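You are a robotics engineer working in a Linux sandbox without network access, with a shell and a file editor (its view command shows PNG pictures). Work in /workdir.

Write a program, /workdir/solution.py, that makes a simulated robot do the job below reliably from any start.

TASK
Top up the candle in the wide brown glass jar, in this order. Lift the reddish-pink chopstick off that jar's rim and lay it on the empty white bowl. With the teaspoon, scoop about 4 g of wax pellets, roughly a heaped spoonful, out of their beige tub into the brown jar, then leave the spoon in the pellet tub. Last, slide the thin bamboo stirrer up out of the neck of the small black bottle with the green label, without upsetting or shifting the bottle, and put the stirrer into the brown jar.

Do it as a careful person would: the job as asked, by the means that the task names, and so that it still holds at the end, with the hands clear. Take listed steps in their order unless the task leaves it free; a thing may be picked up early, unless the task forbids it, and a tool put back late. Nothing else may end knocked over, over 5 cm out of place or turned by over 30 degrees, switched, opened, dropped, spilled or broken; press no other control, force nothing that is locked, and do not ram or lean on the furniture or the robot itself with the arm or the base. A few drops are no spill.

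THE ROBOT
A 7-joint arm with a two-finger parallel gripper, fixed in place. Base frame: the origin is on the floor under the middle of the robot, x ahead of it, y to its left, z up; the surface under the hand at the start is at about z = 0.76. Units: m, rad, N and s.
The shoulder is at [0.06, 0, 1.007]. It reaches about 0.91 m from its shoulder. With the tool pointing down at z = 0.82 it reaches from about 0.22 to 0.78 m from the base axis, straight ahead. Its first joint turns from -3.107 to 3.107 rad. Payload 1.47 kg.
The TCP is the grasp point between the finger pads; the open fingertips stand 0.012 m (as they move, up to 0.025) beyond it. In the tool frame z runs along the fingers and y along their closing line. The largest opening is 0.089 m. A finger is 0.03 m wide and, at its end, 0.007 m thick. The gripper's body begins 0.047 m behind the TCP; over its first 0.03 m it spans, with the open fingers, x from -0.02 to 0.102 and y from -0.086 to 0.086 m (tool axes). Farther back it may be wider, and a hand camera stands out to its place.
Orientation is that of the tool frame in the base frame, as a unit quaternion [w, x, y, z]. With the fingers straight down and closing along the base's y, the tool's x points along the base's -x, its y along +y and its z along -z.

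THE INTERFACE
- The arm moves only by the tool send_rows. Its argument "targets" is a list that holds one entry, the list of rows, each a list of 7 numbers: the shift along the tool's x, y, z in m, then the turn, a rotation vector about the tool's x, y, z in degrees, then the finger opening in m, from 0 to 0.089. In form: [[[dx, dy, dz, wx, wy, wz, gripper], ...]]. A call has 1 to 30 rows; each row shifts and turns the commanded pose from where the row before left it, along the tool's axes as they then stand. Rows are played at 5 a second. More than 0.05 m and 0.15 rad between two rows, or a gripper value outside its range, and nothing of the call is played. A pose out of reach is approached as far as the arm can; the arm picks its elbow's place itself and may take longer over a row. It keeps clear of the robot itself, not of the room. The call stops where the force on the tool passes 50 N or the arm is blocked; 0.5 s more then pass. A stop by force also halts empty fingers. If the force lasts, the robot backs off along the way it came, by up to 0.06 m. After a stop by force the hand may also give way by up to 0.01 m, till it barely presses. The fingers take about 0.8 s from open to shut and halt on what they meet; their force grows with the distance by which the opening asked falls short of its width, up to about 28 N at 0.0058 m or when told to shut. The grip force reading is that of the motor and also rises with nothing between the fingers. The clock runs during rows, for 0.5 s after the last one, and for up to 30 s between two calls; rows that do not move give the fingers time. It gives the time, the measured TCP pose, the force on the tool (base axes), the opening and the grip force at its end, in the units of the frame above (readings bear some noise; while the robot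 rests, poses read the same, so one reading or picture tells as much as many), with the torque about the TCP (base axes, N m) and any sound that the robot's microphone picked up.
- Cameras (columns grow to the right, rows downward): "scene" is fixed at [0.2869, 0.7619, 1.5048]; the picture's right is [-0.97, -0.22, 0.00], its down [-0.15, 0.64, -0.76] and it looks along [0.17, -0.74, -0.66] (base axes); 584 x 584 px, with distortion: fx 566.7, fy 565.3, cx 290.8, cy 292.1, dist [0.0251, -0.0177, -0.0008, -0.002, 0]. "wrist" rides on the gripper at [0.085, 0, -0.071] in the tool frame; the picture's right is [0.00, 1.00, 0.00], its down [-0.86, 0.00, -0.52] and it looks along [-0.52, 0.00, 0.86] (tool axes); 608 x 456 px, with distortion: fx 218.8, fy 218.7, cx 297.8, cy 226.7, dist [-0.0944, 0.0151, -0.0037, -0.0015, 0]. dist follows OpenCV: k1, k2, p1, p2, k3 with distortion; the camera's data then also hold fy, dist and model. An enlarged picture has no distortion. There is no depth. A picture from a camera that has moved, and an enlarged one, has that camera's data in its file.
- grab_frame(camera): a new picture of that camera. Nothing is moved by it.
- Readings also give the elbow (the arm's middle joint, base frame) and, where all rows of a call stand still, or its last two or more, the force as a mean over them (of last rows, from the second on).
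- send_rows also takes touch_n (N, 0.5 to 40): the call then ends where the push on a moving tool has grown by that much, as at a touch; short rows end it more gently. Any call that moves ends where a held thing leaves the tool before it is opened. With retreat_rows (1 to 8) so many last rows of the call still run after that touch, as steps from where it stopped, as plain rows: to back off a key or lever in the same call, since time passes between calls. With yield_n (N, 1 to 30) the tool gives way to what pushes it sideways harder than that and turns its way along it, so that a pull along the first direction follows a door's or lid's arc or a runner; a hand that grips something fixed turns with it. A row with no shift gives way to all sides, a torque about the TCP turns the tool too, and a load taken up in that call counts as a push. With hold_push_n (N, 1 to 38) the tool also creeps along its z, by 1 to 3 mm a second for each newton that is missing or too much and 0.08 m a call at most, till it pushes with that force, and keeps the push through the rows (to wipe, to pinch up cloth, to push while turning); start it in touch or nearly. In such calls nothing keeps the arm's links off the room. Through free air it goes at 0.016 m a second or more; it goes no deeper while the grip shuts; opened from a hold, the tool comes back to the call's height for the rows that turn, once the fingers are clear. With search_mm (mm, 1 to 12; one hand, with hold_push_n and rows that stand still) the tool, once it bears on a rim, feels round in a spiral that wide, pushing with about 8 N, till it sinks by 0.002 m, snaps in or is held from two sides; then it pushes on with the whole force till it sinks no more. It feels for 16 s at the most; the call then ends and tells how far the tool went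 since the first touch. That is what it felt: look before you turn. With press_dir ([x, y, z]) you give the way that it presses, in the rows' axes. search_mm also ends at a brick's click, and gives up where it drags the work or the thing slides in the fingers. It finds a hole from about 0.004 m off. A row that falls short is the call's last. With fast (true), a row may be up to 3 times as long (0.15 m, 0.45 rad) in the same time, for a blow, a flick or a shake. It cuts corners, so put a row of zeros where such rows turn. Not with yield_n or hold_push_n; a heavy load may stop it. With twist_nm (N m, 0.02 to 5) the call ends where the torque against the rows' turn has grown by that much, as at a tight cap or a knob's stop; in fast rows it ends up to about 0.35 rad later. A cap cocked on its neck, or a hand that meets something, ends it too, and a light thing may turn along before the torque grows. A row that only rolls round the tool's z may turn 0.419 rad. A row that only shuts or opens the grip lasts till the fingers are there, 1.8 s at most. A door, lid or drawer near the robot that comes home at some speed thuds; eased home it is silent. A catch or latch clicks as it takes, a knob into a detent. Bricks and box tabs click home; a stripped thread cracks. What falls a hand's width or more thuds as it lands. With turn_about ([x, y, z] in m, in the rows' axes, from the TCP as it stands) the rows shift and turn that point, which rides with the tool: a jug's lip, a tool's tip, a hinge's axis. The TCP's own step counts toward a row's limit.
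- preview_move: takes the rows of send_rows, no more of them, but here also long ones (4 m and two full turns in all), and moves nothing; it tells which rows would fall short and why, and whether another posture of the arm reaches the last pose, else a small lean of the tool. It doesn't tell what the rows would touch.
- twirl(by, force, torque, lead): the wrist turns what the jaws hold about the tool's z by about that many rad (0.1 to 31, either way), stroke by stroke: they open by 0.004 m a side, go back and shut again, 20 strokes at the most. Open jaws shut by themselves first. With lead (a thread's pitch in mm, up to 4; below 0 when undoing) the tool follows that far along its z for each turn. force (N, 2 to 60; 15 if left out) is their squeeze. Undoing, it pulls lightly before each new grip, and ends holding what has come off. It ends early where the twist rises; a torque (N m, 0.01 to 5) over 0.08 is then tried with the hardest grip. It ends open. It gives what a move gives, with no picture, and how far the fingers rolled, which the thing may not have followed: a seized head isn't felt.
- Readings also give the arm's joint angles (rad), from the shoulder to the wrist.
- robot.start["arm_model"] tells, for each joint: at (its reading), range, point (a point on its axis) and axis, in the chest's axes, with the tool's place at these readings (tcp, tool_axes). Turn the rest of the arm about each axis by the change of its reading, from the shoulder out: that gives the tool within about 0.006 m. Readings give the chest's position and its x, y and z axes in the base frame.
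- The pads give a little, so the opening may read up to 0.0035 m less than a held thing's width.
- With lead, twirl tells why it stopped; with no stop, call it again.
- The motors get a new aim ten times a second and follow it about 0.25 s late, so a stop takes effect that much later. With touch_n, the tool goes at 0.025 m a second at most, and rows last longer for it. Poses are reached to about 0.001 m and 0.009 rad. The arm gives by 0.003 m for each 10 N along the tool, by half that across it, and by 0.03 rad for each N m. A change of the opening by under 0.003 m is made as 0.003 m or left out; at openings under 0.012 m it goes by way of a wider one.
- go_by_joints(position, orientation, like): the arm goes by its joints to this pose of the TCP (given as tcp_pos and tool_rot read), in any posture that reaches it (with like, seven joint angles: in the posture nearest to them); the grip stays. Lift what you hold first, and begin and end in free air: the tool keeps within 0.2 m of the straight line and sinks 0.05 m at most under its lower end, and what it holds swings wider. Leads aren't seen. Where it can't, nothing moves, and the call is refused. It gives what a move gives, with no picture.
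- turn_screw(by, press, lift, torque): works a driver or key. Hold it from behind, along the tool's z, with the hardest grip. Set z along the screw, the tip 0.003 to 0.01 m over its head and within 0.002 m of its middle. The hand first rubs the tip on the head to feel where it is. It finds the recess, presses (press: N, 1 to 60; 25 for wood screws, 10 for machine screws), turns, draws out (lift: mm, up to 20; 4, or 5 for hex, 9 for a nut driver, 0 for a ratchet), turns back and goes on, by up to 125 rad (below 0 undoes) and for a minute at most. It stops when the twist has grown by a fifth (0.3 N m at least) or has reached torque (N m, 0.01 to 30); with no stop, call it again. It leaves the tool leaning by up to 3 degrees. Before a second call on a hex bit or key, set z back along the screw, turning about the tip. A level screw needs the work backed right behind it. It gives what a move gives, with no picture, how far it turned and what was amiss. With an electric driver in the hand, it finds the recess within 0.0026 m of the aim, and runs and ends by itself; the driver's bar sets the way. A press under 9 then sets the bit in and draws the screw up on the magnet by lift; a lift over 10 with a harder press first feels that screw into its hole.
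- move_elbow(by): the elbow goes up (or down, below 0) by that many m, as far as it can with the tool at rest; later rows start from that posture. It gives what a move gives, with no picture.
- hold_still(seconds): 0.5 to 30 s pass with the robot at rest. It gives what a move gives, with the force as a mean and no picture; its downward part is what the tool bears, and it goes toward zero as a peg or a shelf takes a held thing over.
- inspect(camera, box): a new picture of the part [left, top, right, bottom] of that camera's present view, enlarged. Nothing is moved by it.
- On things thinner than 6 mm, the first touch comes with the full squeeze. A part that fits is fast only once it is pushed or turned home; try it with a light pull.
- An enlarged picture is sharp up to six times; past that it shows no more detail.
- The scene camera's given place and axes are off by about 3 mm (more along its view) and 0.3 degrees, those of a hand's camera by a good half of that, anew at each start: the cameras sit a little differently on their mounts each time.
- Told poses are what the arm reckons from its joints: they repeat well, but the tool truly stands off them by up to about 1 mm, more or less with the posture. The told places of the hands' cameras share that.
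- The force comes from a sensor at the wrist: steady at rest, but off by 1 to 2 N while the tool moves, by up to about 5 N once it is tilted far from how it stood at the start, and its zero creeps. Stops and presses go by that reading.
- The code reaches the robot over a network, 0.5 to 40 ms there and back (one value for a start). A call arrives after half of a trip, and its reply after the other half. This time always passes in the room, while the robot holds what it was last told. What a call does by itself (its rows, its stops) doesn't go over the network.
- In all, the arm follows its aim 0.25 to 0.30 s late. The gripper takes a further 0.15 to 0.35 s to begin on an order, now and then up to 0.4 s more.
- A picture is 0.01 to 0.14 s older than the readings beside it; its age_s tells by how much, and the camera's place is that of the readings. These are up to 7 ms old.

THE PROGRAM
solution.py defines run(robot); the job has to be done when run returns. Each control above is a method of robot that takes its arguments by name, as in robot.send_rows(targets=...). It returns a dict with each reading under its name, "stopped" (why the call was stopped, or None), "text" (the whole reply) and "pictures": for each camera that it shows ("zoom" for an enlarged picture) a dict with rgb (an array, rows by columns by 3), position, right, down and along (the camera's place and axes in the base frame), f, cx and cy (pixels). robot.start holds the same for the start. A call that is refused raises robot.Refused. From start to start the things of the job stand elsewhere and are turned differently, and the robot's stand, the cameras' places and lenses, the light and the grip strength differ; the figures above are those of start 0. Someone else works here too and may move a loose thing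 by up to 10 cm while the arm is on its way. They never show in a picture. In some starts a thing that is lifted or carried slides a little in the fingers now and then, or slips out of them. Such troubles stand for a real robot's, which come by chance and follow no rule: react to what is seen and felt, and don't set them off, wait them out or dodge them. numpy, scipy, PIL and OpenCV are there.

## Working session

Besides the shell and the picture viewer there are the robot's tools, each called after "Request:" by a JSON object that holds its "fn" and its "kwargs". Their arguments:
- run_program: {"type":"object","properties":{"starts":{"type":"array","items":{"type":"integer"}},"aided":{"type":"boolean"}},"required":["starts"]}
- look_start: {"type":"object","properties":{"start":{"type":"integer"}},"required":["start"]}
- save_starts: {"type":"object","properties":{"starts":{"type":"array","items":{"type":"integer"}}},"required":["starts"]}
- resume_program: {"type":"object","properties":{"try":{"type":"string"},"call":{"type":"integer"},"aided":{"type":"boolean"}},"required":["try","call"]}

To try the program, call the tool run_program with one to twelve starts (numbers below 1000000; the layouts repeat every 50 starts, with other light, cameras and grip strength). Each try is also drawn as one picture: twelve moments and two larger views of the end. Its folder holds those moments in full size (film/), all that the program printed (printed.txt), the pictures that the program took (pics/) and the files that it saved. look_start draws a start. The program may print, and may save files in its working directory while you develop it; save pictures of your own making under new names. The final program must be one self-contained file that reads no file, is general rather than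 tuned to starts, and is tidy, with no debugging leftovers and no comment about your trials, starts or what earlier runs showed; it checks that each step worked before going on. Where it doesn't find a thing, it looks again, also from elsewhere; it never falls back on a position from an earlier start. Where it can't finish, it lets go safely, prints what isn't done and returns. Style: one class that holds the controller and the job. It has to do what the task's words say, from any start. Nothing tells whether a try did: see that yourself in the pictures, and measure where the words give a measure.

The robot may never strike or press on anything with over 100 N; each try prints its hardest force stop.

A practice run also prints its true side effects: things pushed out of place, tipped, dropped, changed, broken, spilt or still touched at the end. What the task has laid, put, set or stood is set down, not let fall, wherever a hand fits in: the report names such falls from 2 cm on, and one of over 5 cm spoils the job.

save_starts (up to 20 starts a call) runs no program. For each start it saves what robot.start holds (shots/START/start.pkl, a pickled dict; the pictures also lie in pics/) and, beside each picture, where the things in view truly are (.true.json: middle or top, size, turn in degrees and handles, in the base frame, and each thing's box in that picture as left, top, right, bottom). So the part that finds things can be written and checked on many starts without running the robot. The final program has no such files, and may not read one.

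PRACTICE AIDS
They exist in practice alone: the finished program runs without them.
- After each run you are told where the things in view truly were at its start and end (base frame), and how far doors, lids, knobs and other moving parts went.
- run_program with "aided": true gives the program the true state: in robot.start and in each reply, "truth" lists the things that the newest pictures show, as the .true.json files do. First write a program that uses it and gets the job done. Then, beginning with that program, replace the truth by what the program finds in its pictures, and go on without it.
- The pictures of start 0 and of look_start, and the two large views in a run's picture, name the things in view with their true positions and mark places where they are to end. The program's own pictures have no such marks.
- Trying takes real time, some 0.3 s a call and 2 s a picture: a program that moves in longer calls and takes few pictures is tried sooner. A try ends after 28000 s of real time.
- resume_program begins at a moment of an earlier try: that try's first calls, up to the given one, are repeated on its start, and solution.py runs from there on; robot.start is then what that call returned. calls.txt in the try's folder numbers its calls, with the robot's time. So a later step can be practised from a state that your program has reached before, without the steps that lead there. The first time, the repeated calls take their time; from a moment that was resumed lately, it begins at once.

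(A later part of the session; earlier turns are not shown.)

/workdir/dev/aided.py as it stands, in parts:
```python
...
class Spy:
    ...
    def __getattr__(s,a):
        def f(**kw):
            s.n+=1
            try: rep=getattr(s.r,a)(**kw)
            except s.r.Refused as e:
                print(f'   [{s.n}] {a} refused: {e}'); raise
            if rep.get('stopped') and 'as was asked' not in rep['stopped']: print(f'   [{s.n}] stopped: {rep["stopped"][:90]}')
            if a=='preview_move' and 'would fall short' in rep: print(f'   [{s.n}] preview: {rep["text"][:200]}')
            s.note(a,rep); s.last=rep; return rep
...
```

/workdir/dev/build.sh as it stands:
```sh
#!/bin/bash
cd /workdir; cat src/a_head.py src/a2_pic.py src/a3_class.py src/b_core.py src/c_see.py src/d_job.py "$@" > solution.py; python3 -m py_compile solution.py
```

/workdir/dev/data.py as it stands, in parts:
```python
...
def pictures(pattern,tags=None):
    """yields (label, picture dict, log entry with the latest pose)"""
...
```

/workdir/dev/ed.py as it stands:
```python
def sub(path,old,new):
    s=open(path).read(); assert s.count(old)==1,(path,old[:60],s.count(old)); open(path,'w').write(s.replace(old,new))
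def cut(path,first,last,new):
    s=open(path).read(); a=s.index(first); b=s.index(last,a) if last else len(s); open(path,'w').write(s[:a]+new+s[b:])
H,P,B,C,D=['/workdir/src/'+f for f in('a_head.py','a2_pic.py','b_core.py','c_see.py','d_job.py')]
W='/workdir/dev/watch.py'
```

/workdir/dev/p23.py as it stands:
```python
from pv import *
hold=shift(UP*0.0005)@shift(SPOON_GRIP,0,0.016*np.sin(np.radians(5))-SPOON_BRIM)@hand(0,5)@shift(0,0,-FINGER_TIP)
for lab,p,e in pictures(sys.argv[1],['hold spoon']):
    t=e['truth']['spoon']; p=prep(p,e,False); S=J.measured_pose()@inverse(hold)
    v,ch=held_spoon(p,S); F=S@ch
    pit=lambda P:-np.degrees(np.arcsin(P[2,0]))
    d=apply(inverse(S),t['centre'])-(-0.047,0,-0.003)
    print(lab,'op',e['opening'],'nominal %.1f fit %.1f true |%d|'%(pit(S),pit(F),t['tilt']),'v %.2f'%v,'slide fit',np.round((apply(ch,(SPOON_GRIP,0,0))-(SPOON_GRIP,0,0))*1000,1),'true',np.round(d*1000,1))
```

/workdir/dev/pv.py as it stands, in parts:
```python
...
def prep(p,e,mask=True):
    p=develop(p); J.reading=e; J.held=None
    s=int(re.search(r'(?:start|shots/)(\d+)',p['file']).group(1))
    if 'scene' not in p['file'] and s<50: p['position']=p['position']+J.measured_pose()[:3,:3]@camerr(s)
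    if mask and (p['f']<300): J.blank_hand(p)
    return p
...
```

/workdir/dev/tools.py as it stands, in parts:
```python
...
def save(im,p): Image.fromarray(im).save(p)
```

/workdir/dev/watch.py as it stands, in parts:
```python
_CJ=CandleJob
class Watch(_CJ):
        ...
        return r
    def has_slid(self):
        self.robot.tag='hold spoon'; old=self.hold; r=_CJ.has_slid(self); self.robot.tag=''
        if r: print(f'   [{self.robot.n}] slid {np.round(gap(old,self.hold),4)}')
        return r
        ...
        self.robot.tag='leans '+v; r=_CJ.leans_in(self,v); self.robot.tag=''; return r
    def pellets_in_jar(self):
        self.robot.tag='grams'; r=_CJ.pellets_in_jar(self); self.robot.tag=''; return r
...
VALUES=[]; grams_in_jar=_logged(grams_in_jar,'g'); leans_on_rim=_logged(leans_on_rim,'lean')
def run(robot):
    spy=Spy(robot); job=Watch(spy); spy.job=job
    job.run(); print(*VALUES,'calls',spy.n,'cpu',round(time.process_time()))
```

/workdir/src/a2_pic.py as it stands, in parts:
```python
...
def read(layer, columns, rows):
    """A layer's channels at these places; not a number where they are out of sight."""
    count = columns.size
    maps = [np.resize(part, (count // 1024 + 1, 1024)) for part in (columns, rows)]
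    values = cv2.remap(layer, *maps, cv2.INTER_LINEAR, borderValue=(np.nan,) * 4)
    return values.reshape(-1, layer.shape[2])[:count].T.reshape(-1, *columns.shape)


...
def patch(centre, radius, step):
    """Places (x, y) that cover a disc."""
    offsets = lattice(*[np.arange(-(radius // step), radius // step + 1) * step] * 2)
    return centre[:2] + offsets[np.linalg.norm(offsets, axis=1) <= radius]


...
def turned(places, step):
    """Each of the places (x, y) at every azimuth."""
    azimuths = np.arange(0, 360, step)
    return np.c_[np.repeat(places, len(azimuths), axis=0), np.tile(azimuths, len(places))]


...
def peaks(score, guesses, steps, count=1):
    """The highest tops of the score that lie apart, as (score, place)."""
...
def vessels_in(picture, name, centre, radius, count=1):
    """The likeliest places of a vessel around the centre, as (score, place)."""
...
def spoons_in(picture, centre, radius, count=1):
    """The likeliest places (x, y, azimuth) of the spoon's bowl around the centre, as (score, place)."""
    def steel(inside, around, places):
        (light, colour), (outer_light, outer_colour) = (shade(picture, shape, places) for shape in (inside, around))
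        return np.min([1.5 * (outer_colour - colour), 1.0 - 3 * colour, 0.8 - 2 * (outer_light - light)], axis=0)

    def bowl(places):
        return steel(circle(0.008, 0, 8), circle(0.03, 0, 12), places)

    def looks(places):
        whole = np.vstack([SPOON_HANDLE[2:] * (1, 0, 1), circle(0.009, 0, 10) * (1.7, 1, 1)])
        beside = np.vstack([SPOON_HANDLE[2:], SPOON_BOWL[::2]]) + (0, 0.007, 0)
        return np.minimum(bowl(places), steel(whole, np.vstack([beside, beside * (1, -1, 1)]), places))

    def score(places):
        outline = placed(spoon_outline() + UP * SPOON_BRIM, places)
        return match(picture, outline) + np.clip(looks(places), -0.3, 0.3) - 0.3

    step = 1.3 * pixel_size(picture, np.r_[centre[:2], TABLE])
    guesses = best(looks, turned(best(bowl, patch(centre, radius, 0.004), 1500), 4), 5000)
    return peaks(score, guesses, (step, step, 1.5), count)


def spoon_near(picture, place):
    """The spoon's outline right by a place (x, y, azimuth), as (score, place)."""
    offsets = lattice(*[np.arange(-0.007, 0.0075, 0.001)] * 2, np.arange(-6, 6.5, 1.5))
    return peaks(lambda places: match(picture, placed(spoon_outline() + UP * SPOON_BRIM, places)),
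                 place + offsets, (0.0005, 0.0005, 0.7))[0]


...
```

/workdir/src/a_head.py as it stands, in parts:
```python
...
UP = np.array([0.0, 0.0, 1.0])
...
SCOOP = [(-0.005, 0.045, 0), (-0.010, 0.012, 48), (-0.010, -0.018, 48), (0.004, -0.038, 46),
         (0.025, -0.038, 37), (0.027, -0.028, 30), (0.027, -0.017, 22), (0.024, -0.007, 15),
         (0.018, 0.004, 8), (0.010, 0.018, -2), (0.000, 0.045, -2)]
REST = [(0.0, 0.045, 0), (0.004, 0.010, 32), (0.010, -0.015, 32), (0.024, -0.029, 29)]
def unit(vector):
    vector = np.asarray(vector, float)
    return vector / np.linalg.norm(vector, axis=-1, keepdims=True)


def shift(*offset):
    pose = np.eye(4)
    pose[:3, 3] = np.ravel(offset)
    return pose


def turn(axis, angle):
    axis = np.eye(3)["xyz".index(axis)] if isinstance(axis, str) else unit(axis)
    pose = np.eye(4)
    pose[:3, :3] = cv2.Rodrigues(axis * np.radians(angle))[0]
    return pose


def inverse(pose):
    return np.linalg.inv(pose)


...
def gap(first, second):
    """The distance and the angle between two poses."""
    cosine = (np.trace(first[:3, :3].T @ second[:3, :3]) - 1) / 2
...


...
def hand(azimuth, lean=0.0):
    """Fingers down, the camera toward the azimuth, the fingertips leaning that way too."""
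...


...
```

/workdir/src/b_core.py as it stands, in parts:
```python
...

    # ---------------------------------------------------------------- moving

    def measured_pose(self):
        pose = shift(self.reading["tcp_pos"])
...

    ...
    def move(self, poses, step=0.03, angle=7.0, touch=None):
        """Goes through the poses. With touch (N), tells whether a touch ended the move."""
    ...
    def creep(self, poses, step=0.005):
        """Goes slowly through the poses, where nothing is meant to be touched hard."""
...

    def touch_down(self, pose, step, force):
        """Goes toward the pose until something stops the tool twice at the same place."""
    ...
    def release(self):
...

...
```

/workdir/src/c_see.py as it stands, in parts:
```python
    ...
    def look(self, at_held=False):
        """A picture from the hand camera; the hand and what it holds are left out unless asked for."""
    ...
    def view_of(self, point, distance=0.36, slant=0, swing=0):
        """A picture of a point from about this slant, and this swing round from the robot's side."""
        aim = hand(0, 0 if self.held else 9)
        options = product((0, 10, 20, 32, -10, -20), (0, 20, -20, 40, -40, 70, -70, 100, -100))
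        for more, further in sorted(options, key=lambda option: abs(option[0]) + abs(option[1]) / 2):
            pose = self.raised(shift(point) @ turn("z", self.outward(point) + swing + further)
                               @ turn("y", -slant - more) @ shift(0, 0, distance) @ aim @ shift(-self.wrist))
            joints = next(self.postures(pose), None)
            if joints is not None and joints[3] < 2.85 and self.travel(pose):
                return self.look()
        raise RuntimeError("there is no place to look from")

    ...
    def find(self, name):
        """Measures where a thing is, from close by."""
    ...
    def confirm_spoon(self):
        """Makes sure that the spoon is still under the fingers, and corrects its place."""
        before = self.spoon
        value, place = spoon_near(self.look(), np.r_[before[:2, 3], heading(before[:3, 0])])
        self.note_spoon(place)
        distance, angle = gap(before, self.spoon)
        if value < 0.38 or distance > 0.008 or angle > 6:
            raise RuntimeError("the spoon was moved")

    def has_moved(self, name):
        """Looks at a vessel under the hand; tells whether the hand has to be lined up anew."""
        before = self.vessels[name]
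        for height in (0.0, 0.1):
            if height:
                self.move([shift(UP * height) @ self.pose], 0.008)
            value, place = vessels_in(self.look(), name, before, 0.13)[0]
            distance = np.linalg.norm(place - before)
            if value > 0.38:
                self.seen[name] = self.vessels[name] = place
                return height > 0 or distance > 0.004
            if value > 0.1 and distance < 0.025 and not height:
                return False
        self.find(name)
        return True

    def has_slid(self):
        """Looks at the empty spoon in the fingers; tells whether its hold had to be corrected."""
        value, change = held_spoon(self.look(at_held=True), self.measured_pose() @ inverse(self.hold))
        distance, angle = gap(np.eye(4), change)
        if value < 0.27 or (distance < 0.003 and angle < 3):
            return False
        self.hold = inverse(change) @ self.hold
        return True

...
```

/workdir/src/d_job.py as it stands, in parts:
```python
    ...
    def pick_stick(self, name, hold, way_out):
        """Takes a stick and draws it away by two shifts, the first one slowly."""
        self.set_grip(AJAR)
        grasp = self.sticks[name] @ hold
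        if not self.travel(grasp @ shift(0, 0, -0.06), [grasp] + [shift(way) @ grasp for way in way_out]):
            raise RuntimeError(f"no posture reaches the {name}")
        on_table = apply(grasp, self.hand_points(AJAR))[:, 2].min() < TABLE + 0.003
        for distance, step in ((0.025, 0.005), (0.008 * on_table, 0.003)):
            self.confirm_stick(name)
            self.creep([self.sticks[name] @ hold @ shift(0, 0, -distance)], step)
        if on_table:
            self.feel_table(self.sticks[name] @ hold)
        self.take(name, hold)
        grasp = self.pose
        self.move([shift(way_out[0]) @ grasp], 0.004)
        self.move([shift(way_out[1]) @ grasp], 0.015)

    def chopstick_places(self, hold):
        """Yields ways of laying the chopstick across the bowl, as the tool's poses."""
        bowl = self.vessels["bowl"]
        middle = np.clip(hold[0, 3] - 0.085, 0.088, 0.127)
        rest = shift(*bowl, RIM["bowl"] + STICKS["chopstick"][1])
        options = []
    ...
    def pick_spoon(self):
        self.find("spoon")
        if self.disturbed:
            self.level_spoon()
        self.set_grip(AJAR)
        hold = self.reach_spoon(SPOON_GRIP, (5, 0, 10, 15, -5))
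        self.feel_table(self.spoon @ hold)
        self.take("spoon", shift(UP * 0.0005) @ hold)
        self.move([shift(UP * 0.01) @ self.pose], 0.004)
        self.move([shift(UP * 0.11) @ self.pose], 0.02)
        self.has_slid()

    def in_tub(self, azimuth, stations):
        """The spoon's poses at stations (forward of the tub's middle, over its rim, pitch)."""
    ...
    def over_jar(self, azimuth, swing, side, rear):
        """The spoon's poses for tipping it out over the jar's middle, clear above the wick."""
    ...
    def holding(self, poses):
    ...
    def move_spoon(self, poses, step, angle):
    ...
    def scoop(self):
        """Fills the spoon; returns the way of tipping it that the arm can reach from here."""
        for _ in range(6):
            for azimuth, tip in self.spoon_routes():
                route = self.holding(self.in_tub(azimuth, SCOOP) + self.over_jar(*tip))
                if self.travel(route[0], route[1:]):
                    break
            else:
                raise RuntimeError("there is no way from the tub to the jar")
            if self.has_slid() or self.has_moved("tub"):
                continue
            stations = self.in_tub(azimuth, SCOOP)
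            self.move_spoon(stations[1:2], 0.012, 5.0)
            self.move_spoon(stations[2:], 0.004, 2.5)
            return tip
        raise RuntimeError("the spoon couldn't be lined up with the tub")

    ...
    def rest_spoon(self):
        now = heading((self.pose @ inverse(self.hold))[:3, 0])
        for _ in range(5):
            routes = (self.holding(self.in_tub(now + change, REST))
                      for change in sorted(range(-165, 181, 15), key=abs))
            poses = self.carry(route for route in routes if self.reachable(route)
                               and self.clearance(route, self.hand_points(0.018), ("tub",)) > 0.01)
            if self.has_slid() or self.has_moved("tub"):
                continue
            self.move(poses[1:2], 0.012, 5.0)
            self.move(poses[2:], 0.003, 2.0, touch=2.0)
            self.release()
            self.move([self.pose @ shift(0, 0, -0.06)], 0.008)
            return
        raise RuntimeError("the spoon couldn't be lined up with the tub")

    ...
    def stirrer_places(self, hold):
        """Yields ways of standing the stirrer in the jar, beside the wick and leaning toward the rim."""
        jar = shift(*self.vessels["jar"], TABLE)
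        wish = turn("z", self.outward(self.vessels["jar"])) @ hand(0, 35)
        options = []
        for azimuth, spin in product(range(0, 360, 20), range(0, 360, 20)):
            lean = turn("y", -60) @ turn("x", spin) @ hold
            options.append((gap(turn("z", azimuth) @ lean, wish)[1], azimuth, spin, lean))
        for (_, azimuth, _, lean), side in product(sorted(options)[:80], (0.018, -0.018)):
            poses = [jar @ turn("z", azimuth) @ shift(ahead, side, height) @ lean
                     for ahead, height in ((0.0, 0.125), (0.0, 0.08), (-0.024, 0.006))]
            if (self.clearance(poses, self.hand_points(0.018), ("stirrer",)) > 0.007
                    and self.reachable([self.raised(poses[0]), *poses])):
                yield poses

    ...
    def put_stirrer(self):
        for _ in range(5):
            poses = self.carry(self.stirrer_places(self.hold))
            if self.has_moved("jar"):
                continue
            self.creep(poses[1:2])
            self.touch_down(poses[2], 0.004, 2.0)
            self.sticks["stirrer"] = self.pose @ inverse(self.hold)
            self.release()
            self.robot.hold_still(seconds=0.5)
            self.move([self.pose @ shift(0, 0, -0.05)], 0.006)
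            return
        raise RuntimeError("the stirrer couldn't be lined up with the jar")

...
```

View /workdir/dev/m1.png

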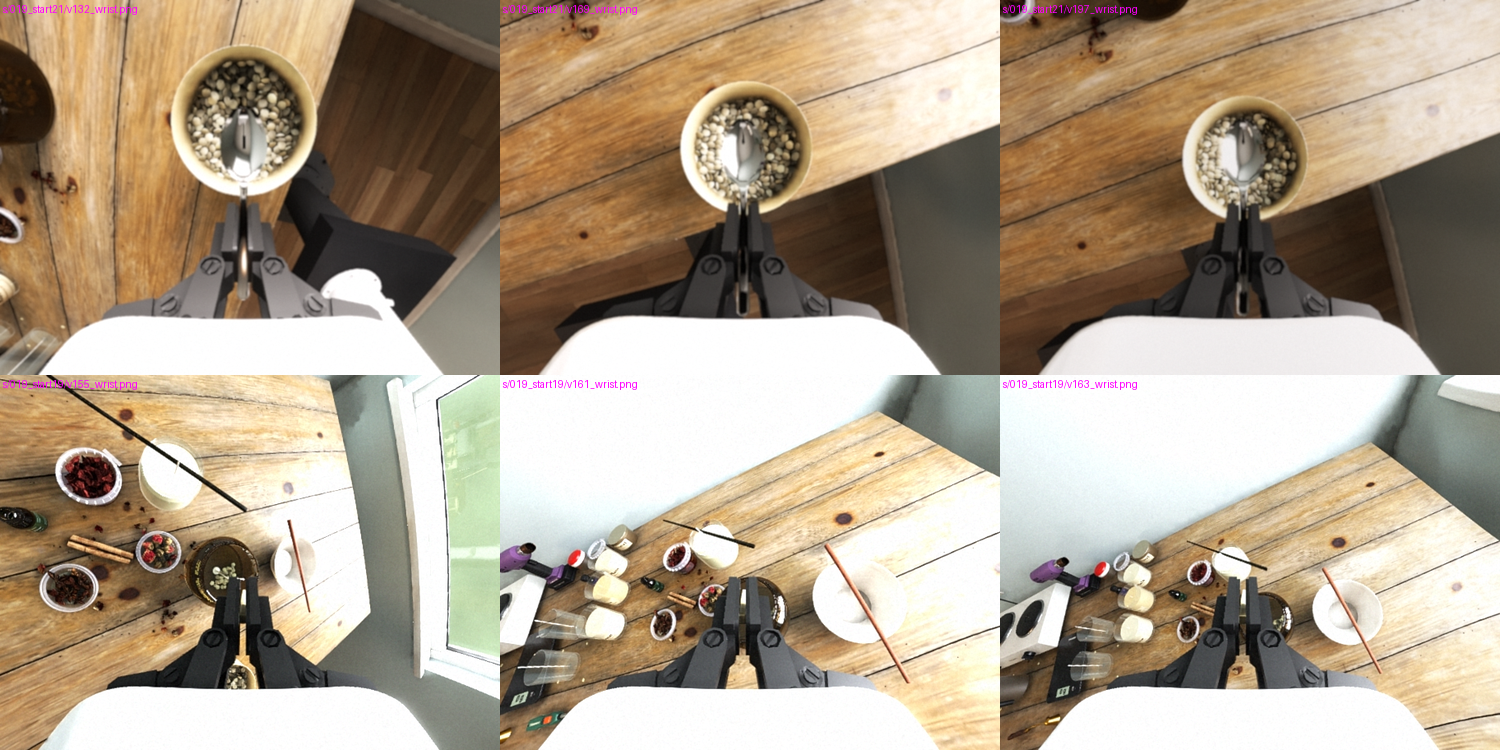

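```bash
cd /workdir; python3 - <<'E'
exec(open('dev/ed.py').read())
sub(C,'aim = hand(0, 0 if self.held else 9)','aim = hand(0, 9) @ turn("x", 24 if self.held else 0)')
cut(C,'    def has_moved(','    def has_slid(','''    def has_moved(self, name):
        """Looks at a vessel under the hand, if need be from higher up; tells whether it was moved."""
        before, start = self.vessels[name], self.pose
        value, place = vessels_in(self.look(), name, before, 0.13)[0]
        if value < 0.38 and (value < 0.1 or np.linalg.norm(place - before) > 0.012):
            self.move([shift(UP * 0.1) @ start], 0.008)
            value, place = vessels_in(self.look(), name, before, 0.13)[0]
            self.move([start], 0.008)
        if value > 0.1 and np.linalg.norm(place - before) < 0.012:
            return False
        if value > 0.38:
            self.seen[name] = self.vessels[name] = place
        else:
            self.find(name)
        return True

''')
sub(C,'if value < 0.27 or (distance','if value < 0.36 or (distance')
sub(B,'''    # ---------------------------------------------------------------- moving
''','''    def from_beside(self, poses):
        """The poses, led by one to the side, where the hand and its load don't hide what is below."""
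        sideways = 0.085 * unit(poses[0][:3, 1] * (1, 1, 0))
        options = [shift(side * sideways + UP * 0.015) @ poses[0] for side in (1, -1)]
        return [min(options, key=lambda pose: abs(np.linalg.norm((pose[:3, 3] - self.shoulder)[:2]) - 0.45)), *poses]

    # ---------------------------------------------------------------- moving
''')
sub(D,'''                route = self.holding(self.in_tub(azimuth, SCOOP) + self.over_jar(*tip))
''','''                route = self.from_beside(self.holding(self.in_tub(azimuth, SCOOP) + self.over_jar(*tip)))
''')
sub(D,'''            self.move_spoon(stations[1:2], 0.012, 5.0)
''','''            self.move_spoon(stations[:2], 0.012, 5.0)
''')
sub(D,'''            routes = (self.holding(self.in_tub(now + change, REST))
''','''            routes = (self.from_beside(self.holding(self.in_tub(now + change, REST)))
''')
sub(D,'''            self.move(poses[1:2], 0.012, 5.0)
            self.move(poses[2:], 0.003, 2.0, touch=2.0)
''','''            self.move(poses[1:3], 0.012, 5.0)
            self.move(poses[3:], 0.003, 2.0, touch=2.0)
''')
sub(D,'''            poses = [jar @ turn("z", azimuth) @ shift(ahead, side, height) @ lean
                     for ahead, height in ((0.0, 0.125), (0.0, 0.08), (-0.024, 0.006))]
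''','''            poses = self.from_beside([jar @ turn("z", azimuth) @ shift(ahead, side, height) @ lean
                                      for ahead, height in ((0.0, 0.125), (0.0, 0.08), (-0.024, 0.006))])
''')
sub(D,'''            self.creep(poses[1:2])
            self.touch_down(poses[2], 0.004, 2.0)
''','''            self.move(poses[1:2], 0.012)
            self.creep(poses[2:3])
            self.touch_down(poses[3], 0.004, 2.0)
''')
sub(W,"def run(robot):","""_hs=held_spoon
def held_spoon(*a):
    r=_hs(*a); VALUES.append(f'h{r[0]:.2f}'); return r
def run(robot):""")
E
cd dev; cat > p28.py <<'E'
from pv import *
prior=None
for lab,p,e in pictures(sys.argv[1],['confirm spoon','find spoon']):
    if 'spoon' not in e['fresh'] or p['f']>300: continue
    t=e['truth']['spoon']; c=np.array(t['centre'])[:2]+0.047*turn('z',t['yaw'])[:2,0]
    p=prep(p,e)
    v,pl=spoons_in(p,c+0.002,0.2)[0] if e['tag'][0]=='f' else spoon_near(p,prior)
    prior=pl
    d=(turn('z',-t['yaw'])[:2,:2]@(pl[:2]-c))*1000
    print(lab[9:],e['tag'][:4],round(e['tcp_pos'][2],2),'tilt',t['tilt'],'v %.2f'%v,np.round(d,1),round((pl[2]-t['yaw']+180)%360-180,1))
E
OMP_NUM_THREADS=1 python3 p28.py '019_start1[89]';OMP_NUM_THREADS=1 python3 p28.py '019_start2[014]'
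```

```text
18:44 find 1.04 tilt 0 v 0.36 [-8.6 -3.6] -5.8
18:46 find 1.02 tilt 0 v 0.47 [-0.7 -1.1] 0.1
18:51 conf 0.86 tilt 0 v 0.51 [-0.1  0.6] 0.8
18:53 conf 0.8 tilt 0 v 0.38 [-0.6 -0.3] -0.4
18:62 find 1.04 tilt 0 v 0.35 [ 4.  -4.6] -170.8
18:67 conf 0.85 tilt 0 v 0.34 [2.8 0.4] -169.5
18:69 conf 0.8 tilt 0 v 0.25 [-3.   0.1] -176.2
18:77 conf 0.86 tilt 0 v 0.36 [0.8 0.5] -179.5
18:79 conf 0.8 tilt 18 v 0.27 [-38.9  47.2] -173.3
18:88 find 1.04 tilt 18 v 0.53 [-0.6 -1.7] -0.9
18:90 find 1.02 tilt 18 v 0.52 [-0.3 -1.6] -0.8
18:95 conf 0.85 tilt 18 v 0.43 [0.8 0.2] -0.5
18:97 conf 0.8 tilt 18 v 0.46 [ 1.6 -2. ] -1.5
18:105 conf 0.86 tilt 0 v 0.43 [-0.   0.4] 0.5
18:107 conf 0.8 tilt 0 v 0.41 [-0.9  0.3] 0.4
19:45 find 1.04 tilt 0 v 0.50 [ 2.8 -0.9] 0.2
19:50 conf 0.86 tilt 0 v 0.56 [ 1.  -1.1] 0.0
19:52 conf 0.8 tilt 0 v 0.61 [ 1.5 -1. ] -0.2
19:67 find 1.04 tilt 18 v 0.46 [ 2.2 -1.8] -1.6
19:73 conf 0.85 tilt 18 v 0.53 [ 0.4 -4.3] -3.1
19:75 conf 0.8 tilt 18 v 0.47 [ 2.4 -4.5] -3.4
19:83 conf 0.86 tilt 1 v 0.60 [ 0.8 -0.6] 0.1
19:85 conf 0.8 tilt 1 v 0.60 [ 1.2 -0.5] -0.1
20:48 find 1.04 tilt 0 v 0.64 [-0.1 -0.9] -0.2
20:53 conf 0.86 tilt 0 v 0.60 [-1.  -0.5] -0.5
20:55 conf 0.8 tilt 13 v 0.27 [ 41.8 -67.5] -2.0
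20:65 find 1.04 tilt 13 v 0.61 [-0.5  1.5] 2.0
20:67 find 1.02 tilt 13 v 0.63 [-0.1  1.3] 1.8
20:72 conf 0.85 tilt 13 v 0.54 [-0.6  0.8] -2.0
20:74 conf 0.8 tilt 13 v 0.52 [0.4 1.9] 0.2
20:82 conf 0.86 tilt 0 v 0.57 [-1.   0.2] 0.3
20:84 conf 0.8 tilt 0 v 0.59 [-0.4  0.4] 0.2
21:48 find 1.18 tilt 0 v 0.41 [-5.5  1.1] 1.4
21:50 find 1.04 tilt 0 v 0.55 [0.5 0.1] 0.2
21:55 conf 0.86 tilt 0 v 0.53 [ 0.2 -0.1] 0.2
21:57 conf 0.8 tilt 13 v 0.18 [-17.  -59.3] -10.8
21:67 find 1.04 tilt 13 v 0.60 [0.1 1.9] 2.1
21:69 find 1.02 tilt 13 v 0.62 [-0.5  1.7] 1.8
21:74 conf 0.85 tilt 13 v 0.48 [-0.1  0.9] 1.3
21:76 conf 0.8 tilt 13 v 0.47 [0.3 1. ] -0.0
21:84 conf 0.86 tilt 5 v 0.57 [ 0.3 -0.3] -0.4
21:86 conf 0.8 tilt 5 v 0.63 [ 0.3 -0.4] -0.1
24:45 find 1.04 tilt 0 v 0.55 [-1.8  0.9] 0.5
24:50 conf 0.86 tilt 0 v 0.52 [-1.3  0.7] 0.3
24:52 conf 0.8 tilt 0 v 0.57 [-1.8  1. ] 0.4
24:67 find 1.04 tilt 18 v 0.50 [-0.2 -0. ] -0.9
24:72 conf 0.85 tilt 18 v 0.47 [-1.1  0.5] -0.6
24:74 conf 0.8 tilt 18 v 0.46 [-1.6 -1.6] -1.8
24:82 conf 0.86 tilt 0 v 0.52 [-1.7  0.7] 0.7
24:84 conf 0.8 tilt 0 v 0.56 [-1.9  1.2] 0.2
```

```bash
cd /workdir; python3 - <<'E'
from PIL import Image
d='runs/019_start18/'
ims=[Image.open(d+f'v{n:03d}_wrist.png') for n in(62,53,107)]
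M=Image.new('RGB',(1500,500))
M.paste(ims[0].crop((235,85,360,210)).resize((500,500),Image.LANCZOS),(0,0))
for k in(1,2): M.paste(ims[k].crop((150,20,450,320)).resize((500,500),Image.LANCZOS),(500*k,0))
M.save('dev/m1.png')
E
cat dev/p7.py
```

```text
from pv import *
import collections
S=collections.defaultdict(list); t0=time.time()
src=[*shots('scene',range(0,50,2)),*pictures('01[03]*',['survey','find spoon','confirm spoon'])]
for lab,p,e in src:
    p=prep(p,e); t=e['truth'].get('spoon')
    if not t: continue
    c=apply(shift(t['centre'])@turn('z',t['yaw']),(0.047,0,0)); near=' ' in e['tag']
    if not visible(p,c,30): continue
    tops=spoons_in(p,c+0.005 if near else bench(lab),0.15 if near else 0.65,2)
    good=[(v,g) for v,g in tops if np.linalg.norm(g[:2]-c[:2])<0.02 and abs((g[2]-t['yaw']+180)%360-180)<15]; bad=[v for v,g in tops if np.linalg.norm(g[:2]-c[:2])>0.02]
    err=[9,9,9]
    if good: g=good[0][1]; err=[*(turn('z',-t['yaw'])[:2,:2]@(g[:2]-c[:2])*1000),(g[2]-t['yaw']+180)%360-180]
    S[e['tag'][:4]].append([good[0][0] if good else -1,max(bad,default=-1),*err])
    if S[e['tag'][:4]][-1][0]<max(bad,default=-1) or not good: print('miss',lab,[(round(v,2),(g-(*c[:2],t['yaw'])).round(2).tolist()) for v,g in tops])
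for k in sorted(S): a=np.array(S[k]); print(k,len(a),'true',np.percentile(a[:,0],[0,10,50]).round(2),'false',np.percentile(a[:,1],[50,90,100]).round(2),'err',np.percentile(a[:,2:],[10,50,90],axis=0).T.round(1).tolist())
print(time.time()-t0)
```

View /workdir/dev/m1.png

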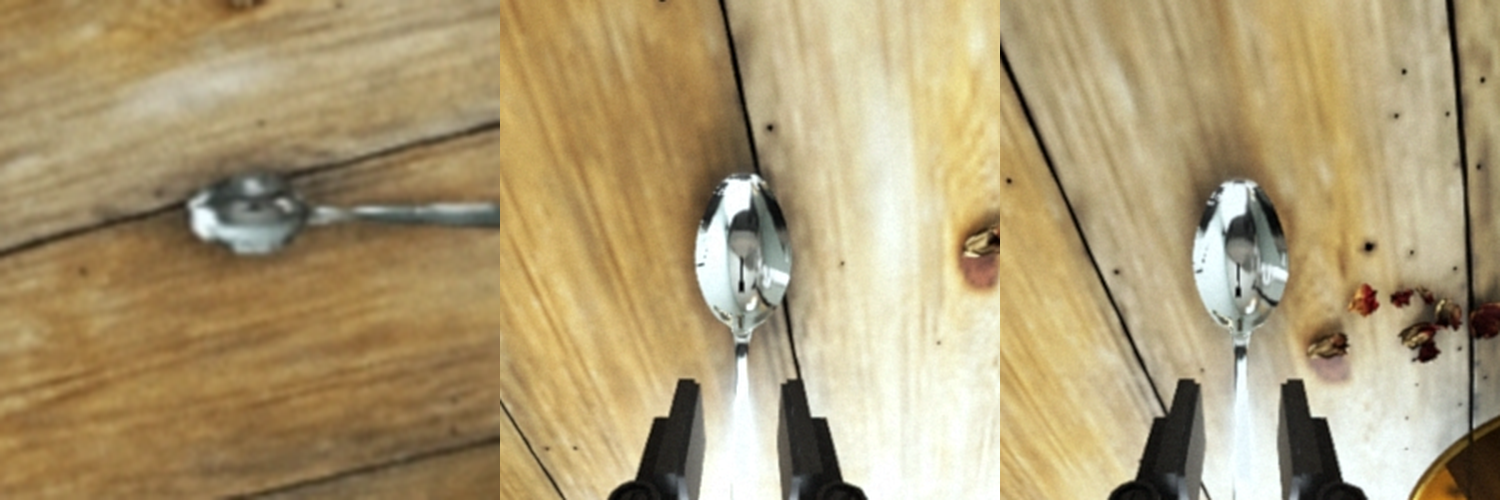

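```bash
cd /workdir; python3 - <<'E'
exec(open('dev/ed.py').read())
sub(P,'''    return peaks(score, guesses, (step, step, 1.5), count)
''','''    tops = [peaks(score, turned(patch(place, 0.012, 0.8 * step), 2), (step / 2, step / 2, 1.0))[0]
            for _, place in peaks(score, guesses, (step, step, 1.5), count + 1)]
    return sorted(tops, key=lambda top: -top[0])[:count]
''')
E
cd dev; sed -i "s/src=.*/src=[*shots('scene',range(0,50,3)),*pictures('01[03]*',['survey']),*[x for x in pictures('01[89]*',['find spoon'])]]/" p7.py; OMP_NUM_THREADS=1 python3 p7.py & OMP_NUM_THREADS=1 python3 p23.py '019*' | awk '{split($1,a,":"); if(a[1]!=l){print; l=a[1]}}' | cut -c1-110; wait
```

```text
019_start14:59 op 0.0072 nominal 0.1 fit -0.9 true |2| v 0.55 slide fit [0.4 0.4 0. ] true [1.7 0.3 1.3]
019_start18:114 op 0.007 nominal 0.0 fit 0.8 true |1| v 0.49 slide fit [ 0.1 -0.7  0. ] true [ 0.2 -0.7 -0.1]
019_start19:92 op 0.0072 nominal -0.0 fit -1.2 true |2| v 0.63 slide fit [-0.2 -0.5  0. ] true [-1.3  0.  -0.9
019_start20:91 op 0.007 nominal 0.0 fit 0.0 true |0| v 0.63 slide fit [-0.2 -1.3  0. ] true [0.2 0.2 0.4]
019_start21:93 op 0.0072 nominal 0.2 fit -0.5 true |4| v 0.67 slide fit [-0.2 -0.9  0. ] true [ 0.2 -0.5  0.5]
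019_start22:59 op 0.0072 nominal 0.0 fit -0.6 true |1| v 0.64 slide fit [-0.6 -1.1  0. ] true [-0.2  0.4  0.6]
019_start23:59 op 0.0072 nominal -0.1 fit 0.3 true |0| v 0.61 slide fit [-0.9 -1.   0. ] true [-0.5 -0.4  0.8]
019_start24:91 op 0.0072 nominal -0.1 fit -0.2 true |3| v 0.59 slide fit [ 0.8 -0.5  0. ] true [ 2.4 -0.5  0.3
miss 013_start3:2 [(np.float64(0.29), [0.27, 0.44, 118.0]), (np.float64(0.29), [0.27, 0.72, 94.5])]
find 36 true [0.17 0.46 0.52] false [-1.    0.28  0.35] err [[-1.8, -0.2, 0.9], [-1.6, 0.1, 1.7], [-0.9, 0.4, 1.6]]
scen 17 true [0.4  0.44 0.48] false [0.3  0.34 0.36] err [[-4.5, -0.3, 9.1], [-4.3, 0.4, 4.7], [-1.0, 0.1, 0.8]]
surv 7 true [-1.   -0.15  0.45] false [0.29 0.37 0.42] err [[-2.0, 0.3, 4.9], [0.1, 1.2, 5.3], [-0.2, 0.2, 4.6]]
70.51971912384033
```

```bash
cd /workdir; python3 - <<'E'
exec(open('dev/ed.py').read())
sub(C,'if value < 0.38 or distance > 0.008 or angle > 6:','if value < 0.32 or distance > 0.008 or angle > 6:')
cut(C,'    def has_slid(','    def pellets_in_jar(','''    def spoon_in_hand(self):
        """How the empty spoon shows in the fingers, as (score, change to its pose)."""
        return held_spoon(self.look(at_held=True), self.measured_pose() @ inverse(self.hold))

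    def has_slid(self):
        """Tells whether the hold on the spoon had to be corrected."""
        value, change = self.spoon_in_hand()
        distance, angle = gap(np.eye(4), change)
        if value < 0.36 or (distance < 0.003 and angle < 3):
            return False
        self.hold = inverse(change) @ self.hold
        return True

''')
sub(D,'''        self.move([shift(UP * 0.01) @ self.pose], 0.004)
        self.move([shift(UP * 0.11) @ self.pose], 0.02)
        self.has_slid()
''','''        grasp = self.pose
        self.move([shift(UP * 0.01) @ grasp], 0.004)
        self.move([shift(UP * 0.12) @ grasp], 0.02)
        value, change = self.spoon_in_hand()
        if value < 0.36 or gap(np.eye(4), change)[0] > 0.014 or self.reading["opening"] < 0.005:
            self.touch_down(grasp, 0.004, 3.0)
            self.release()
            raise RuntimeError("the spoon doesn't sit right in the fingers")
''')
sub(W,"self.robot.tag='hold spoon'; old=self.hold; r=_CJ.has_slid(self); self.robot.tag=''","old=self.hold; r=_CJ.has_slid(self)")
sub(W,"    def has_slid(self):","""    def spoon_in_hand(self):
        self.robot.tag='hold spoon'; r=_CJ.spoon_in_hand(self); self.robot.tag=''; return r
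    def has_slid(self):""")
sub('dev/aided.py',"print(f'   [{s.n}] {a} refused: {e}'); raise","raise")
E
dev/build.sh dev/aided.py dev/watch.py
```

```text
(no output)
```

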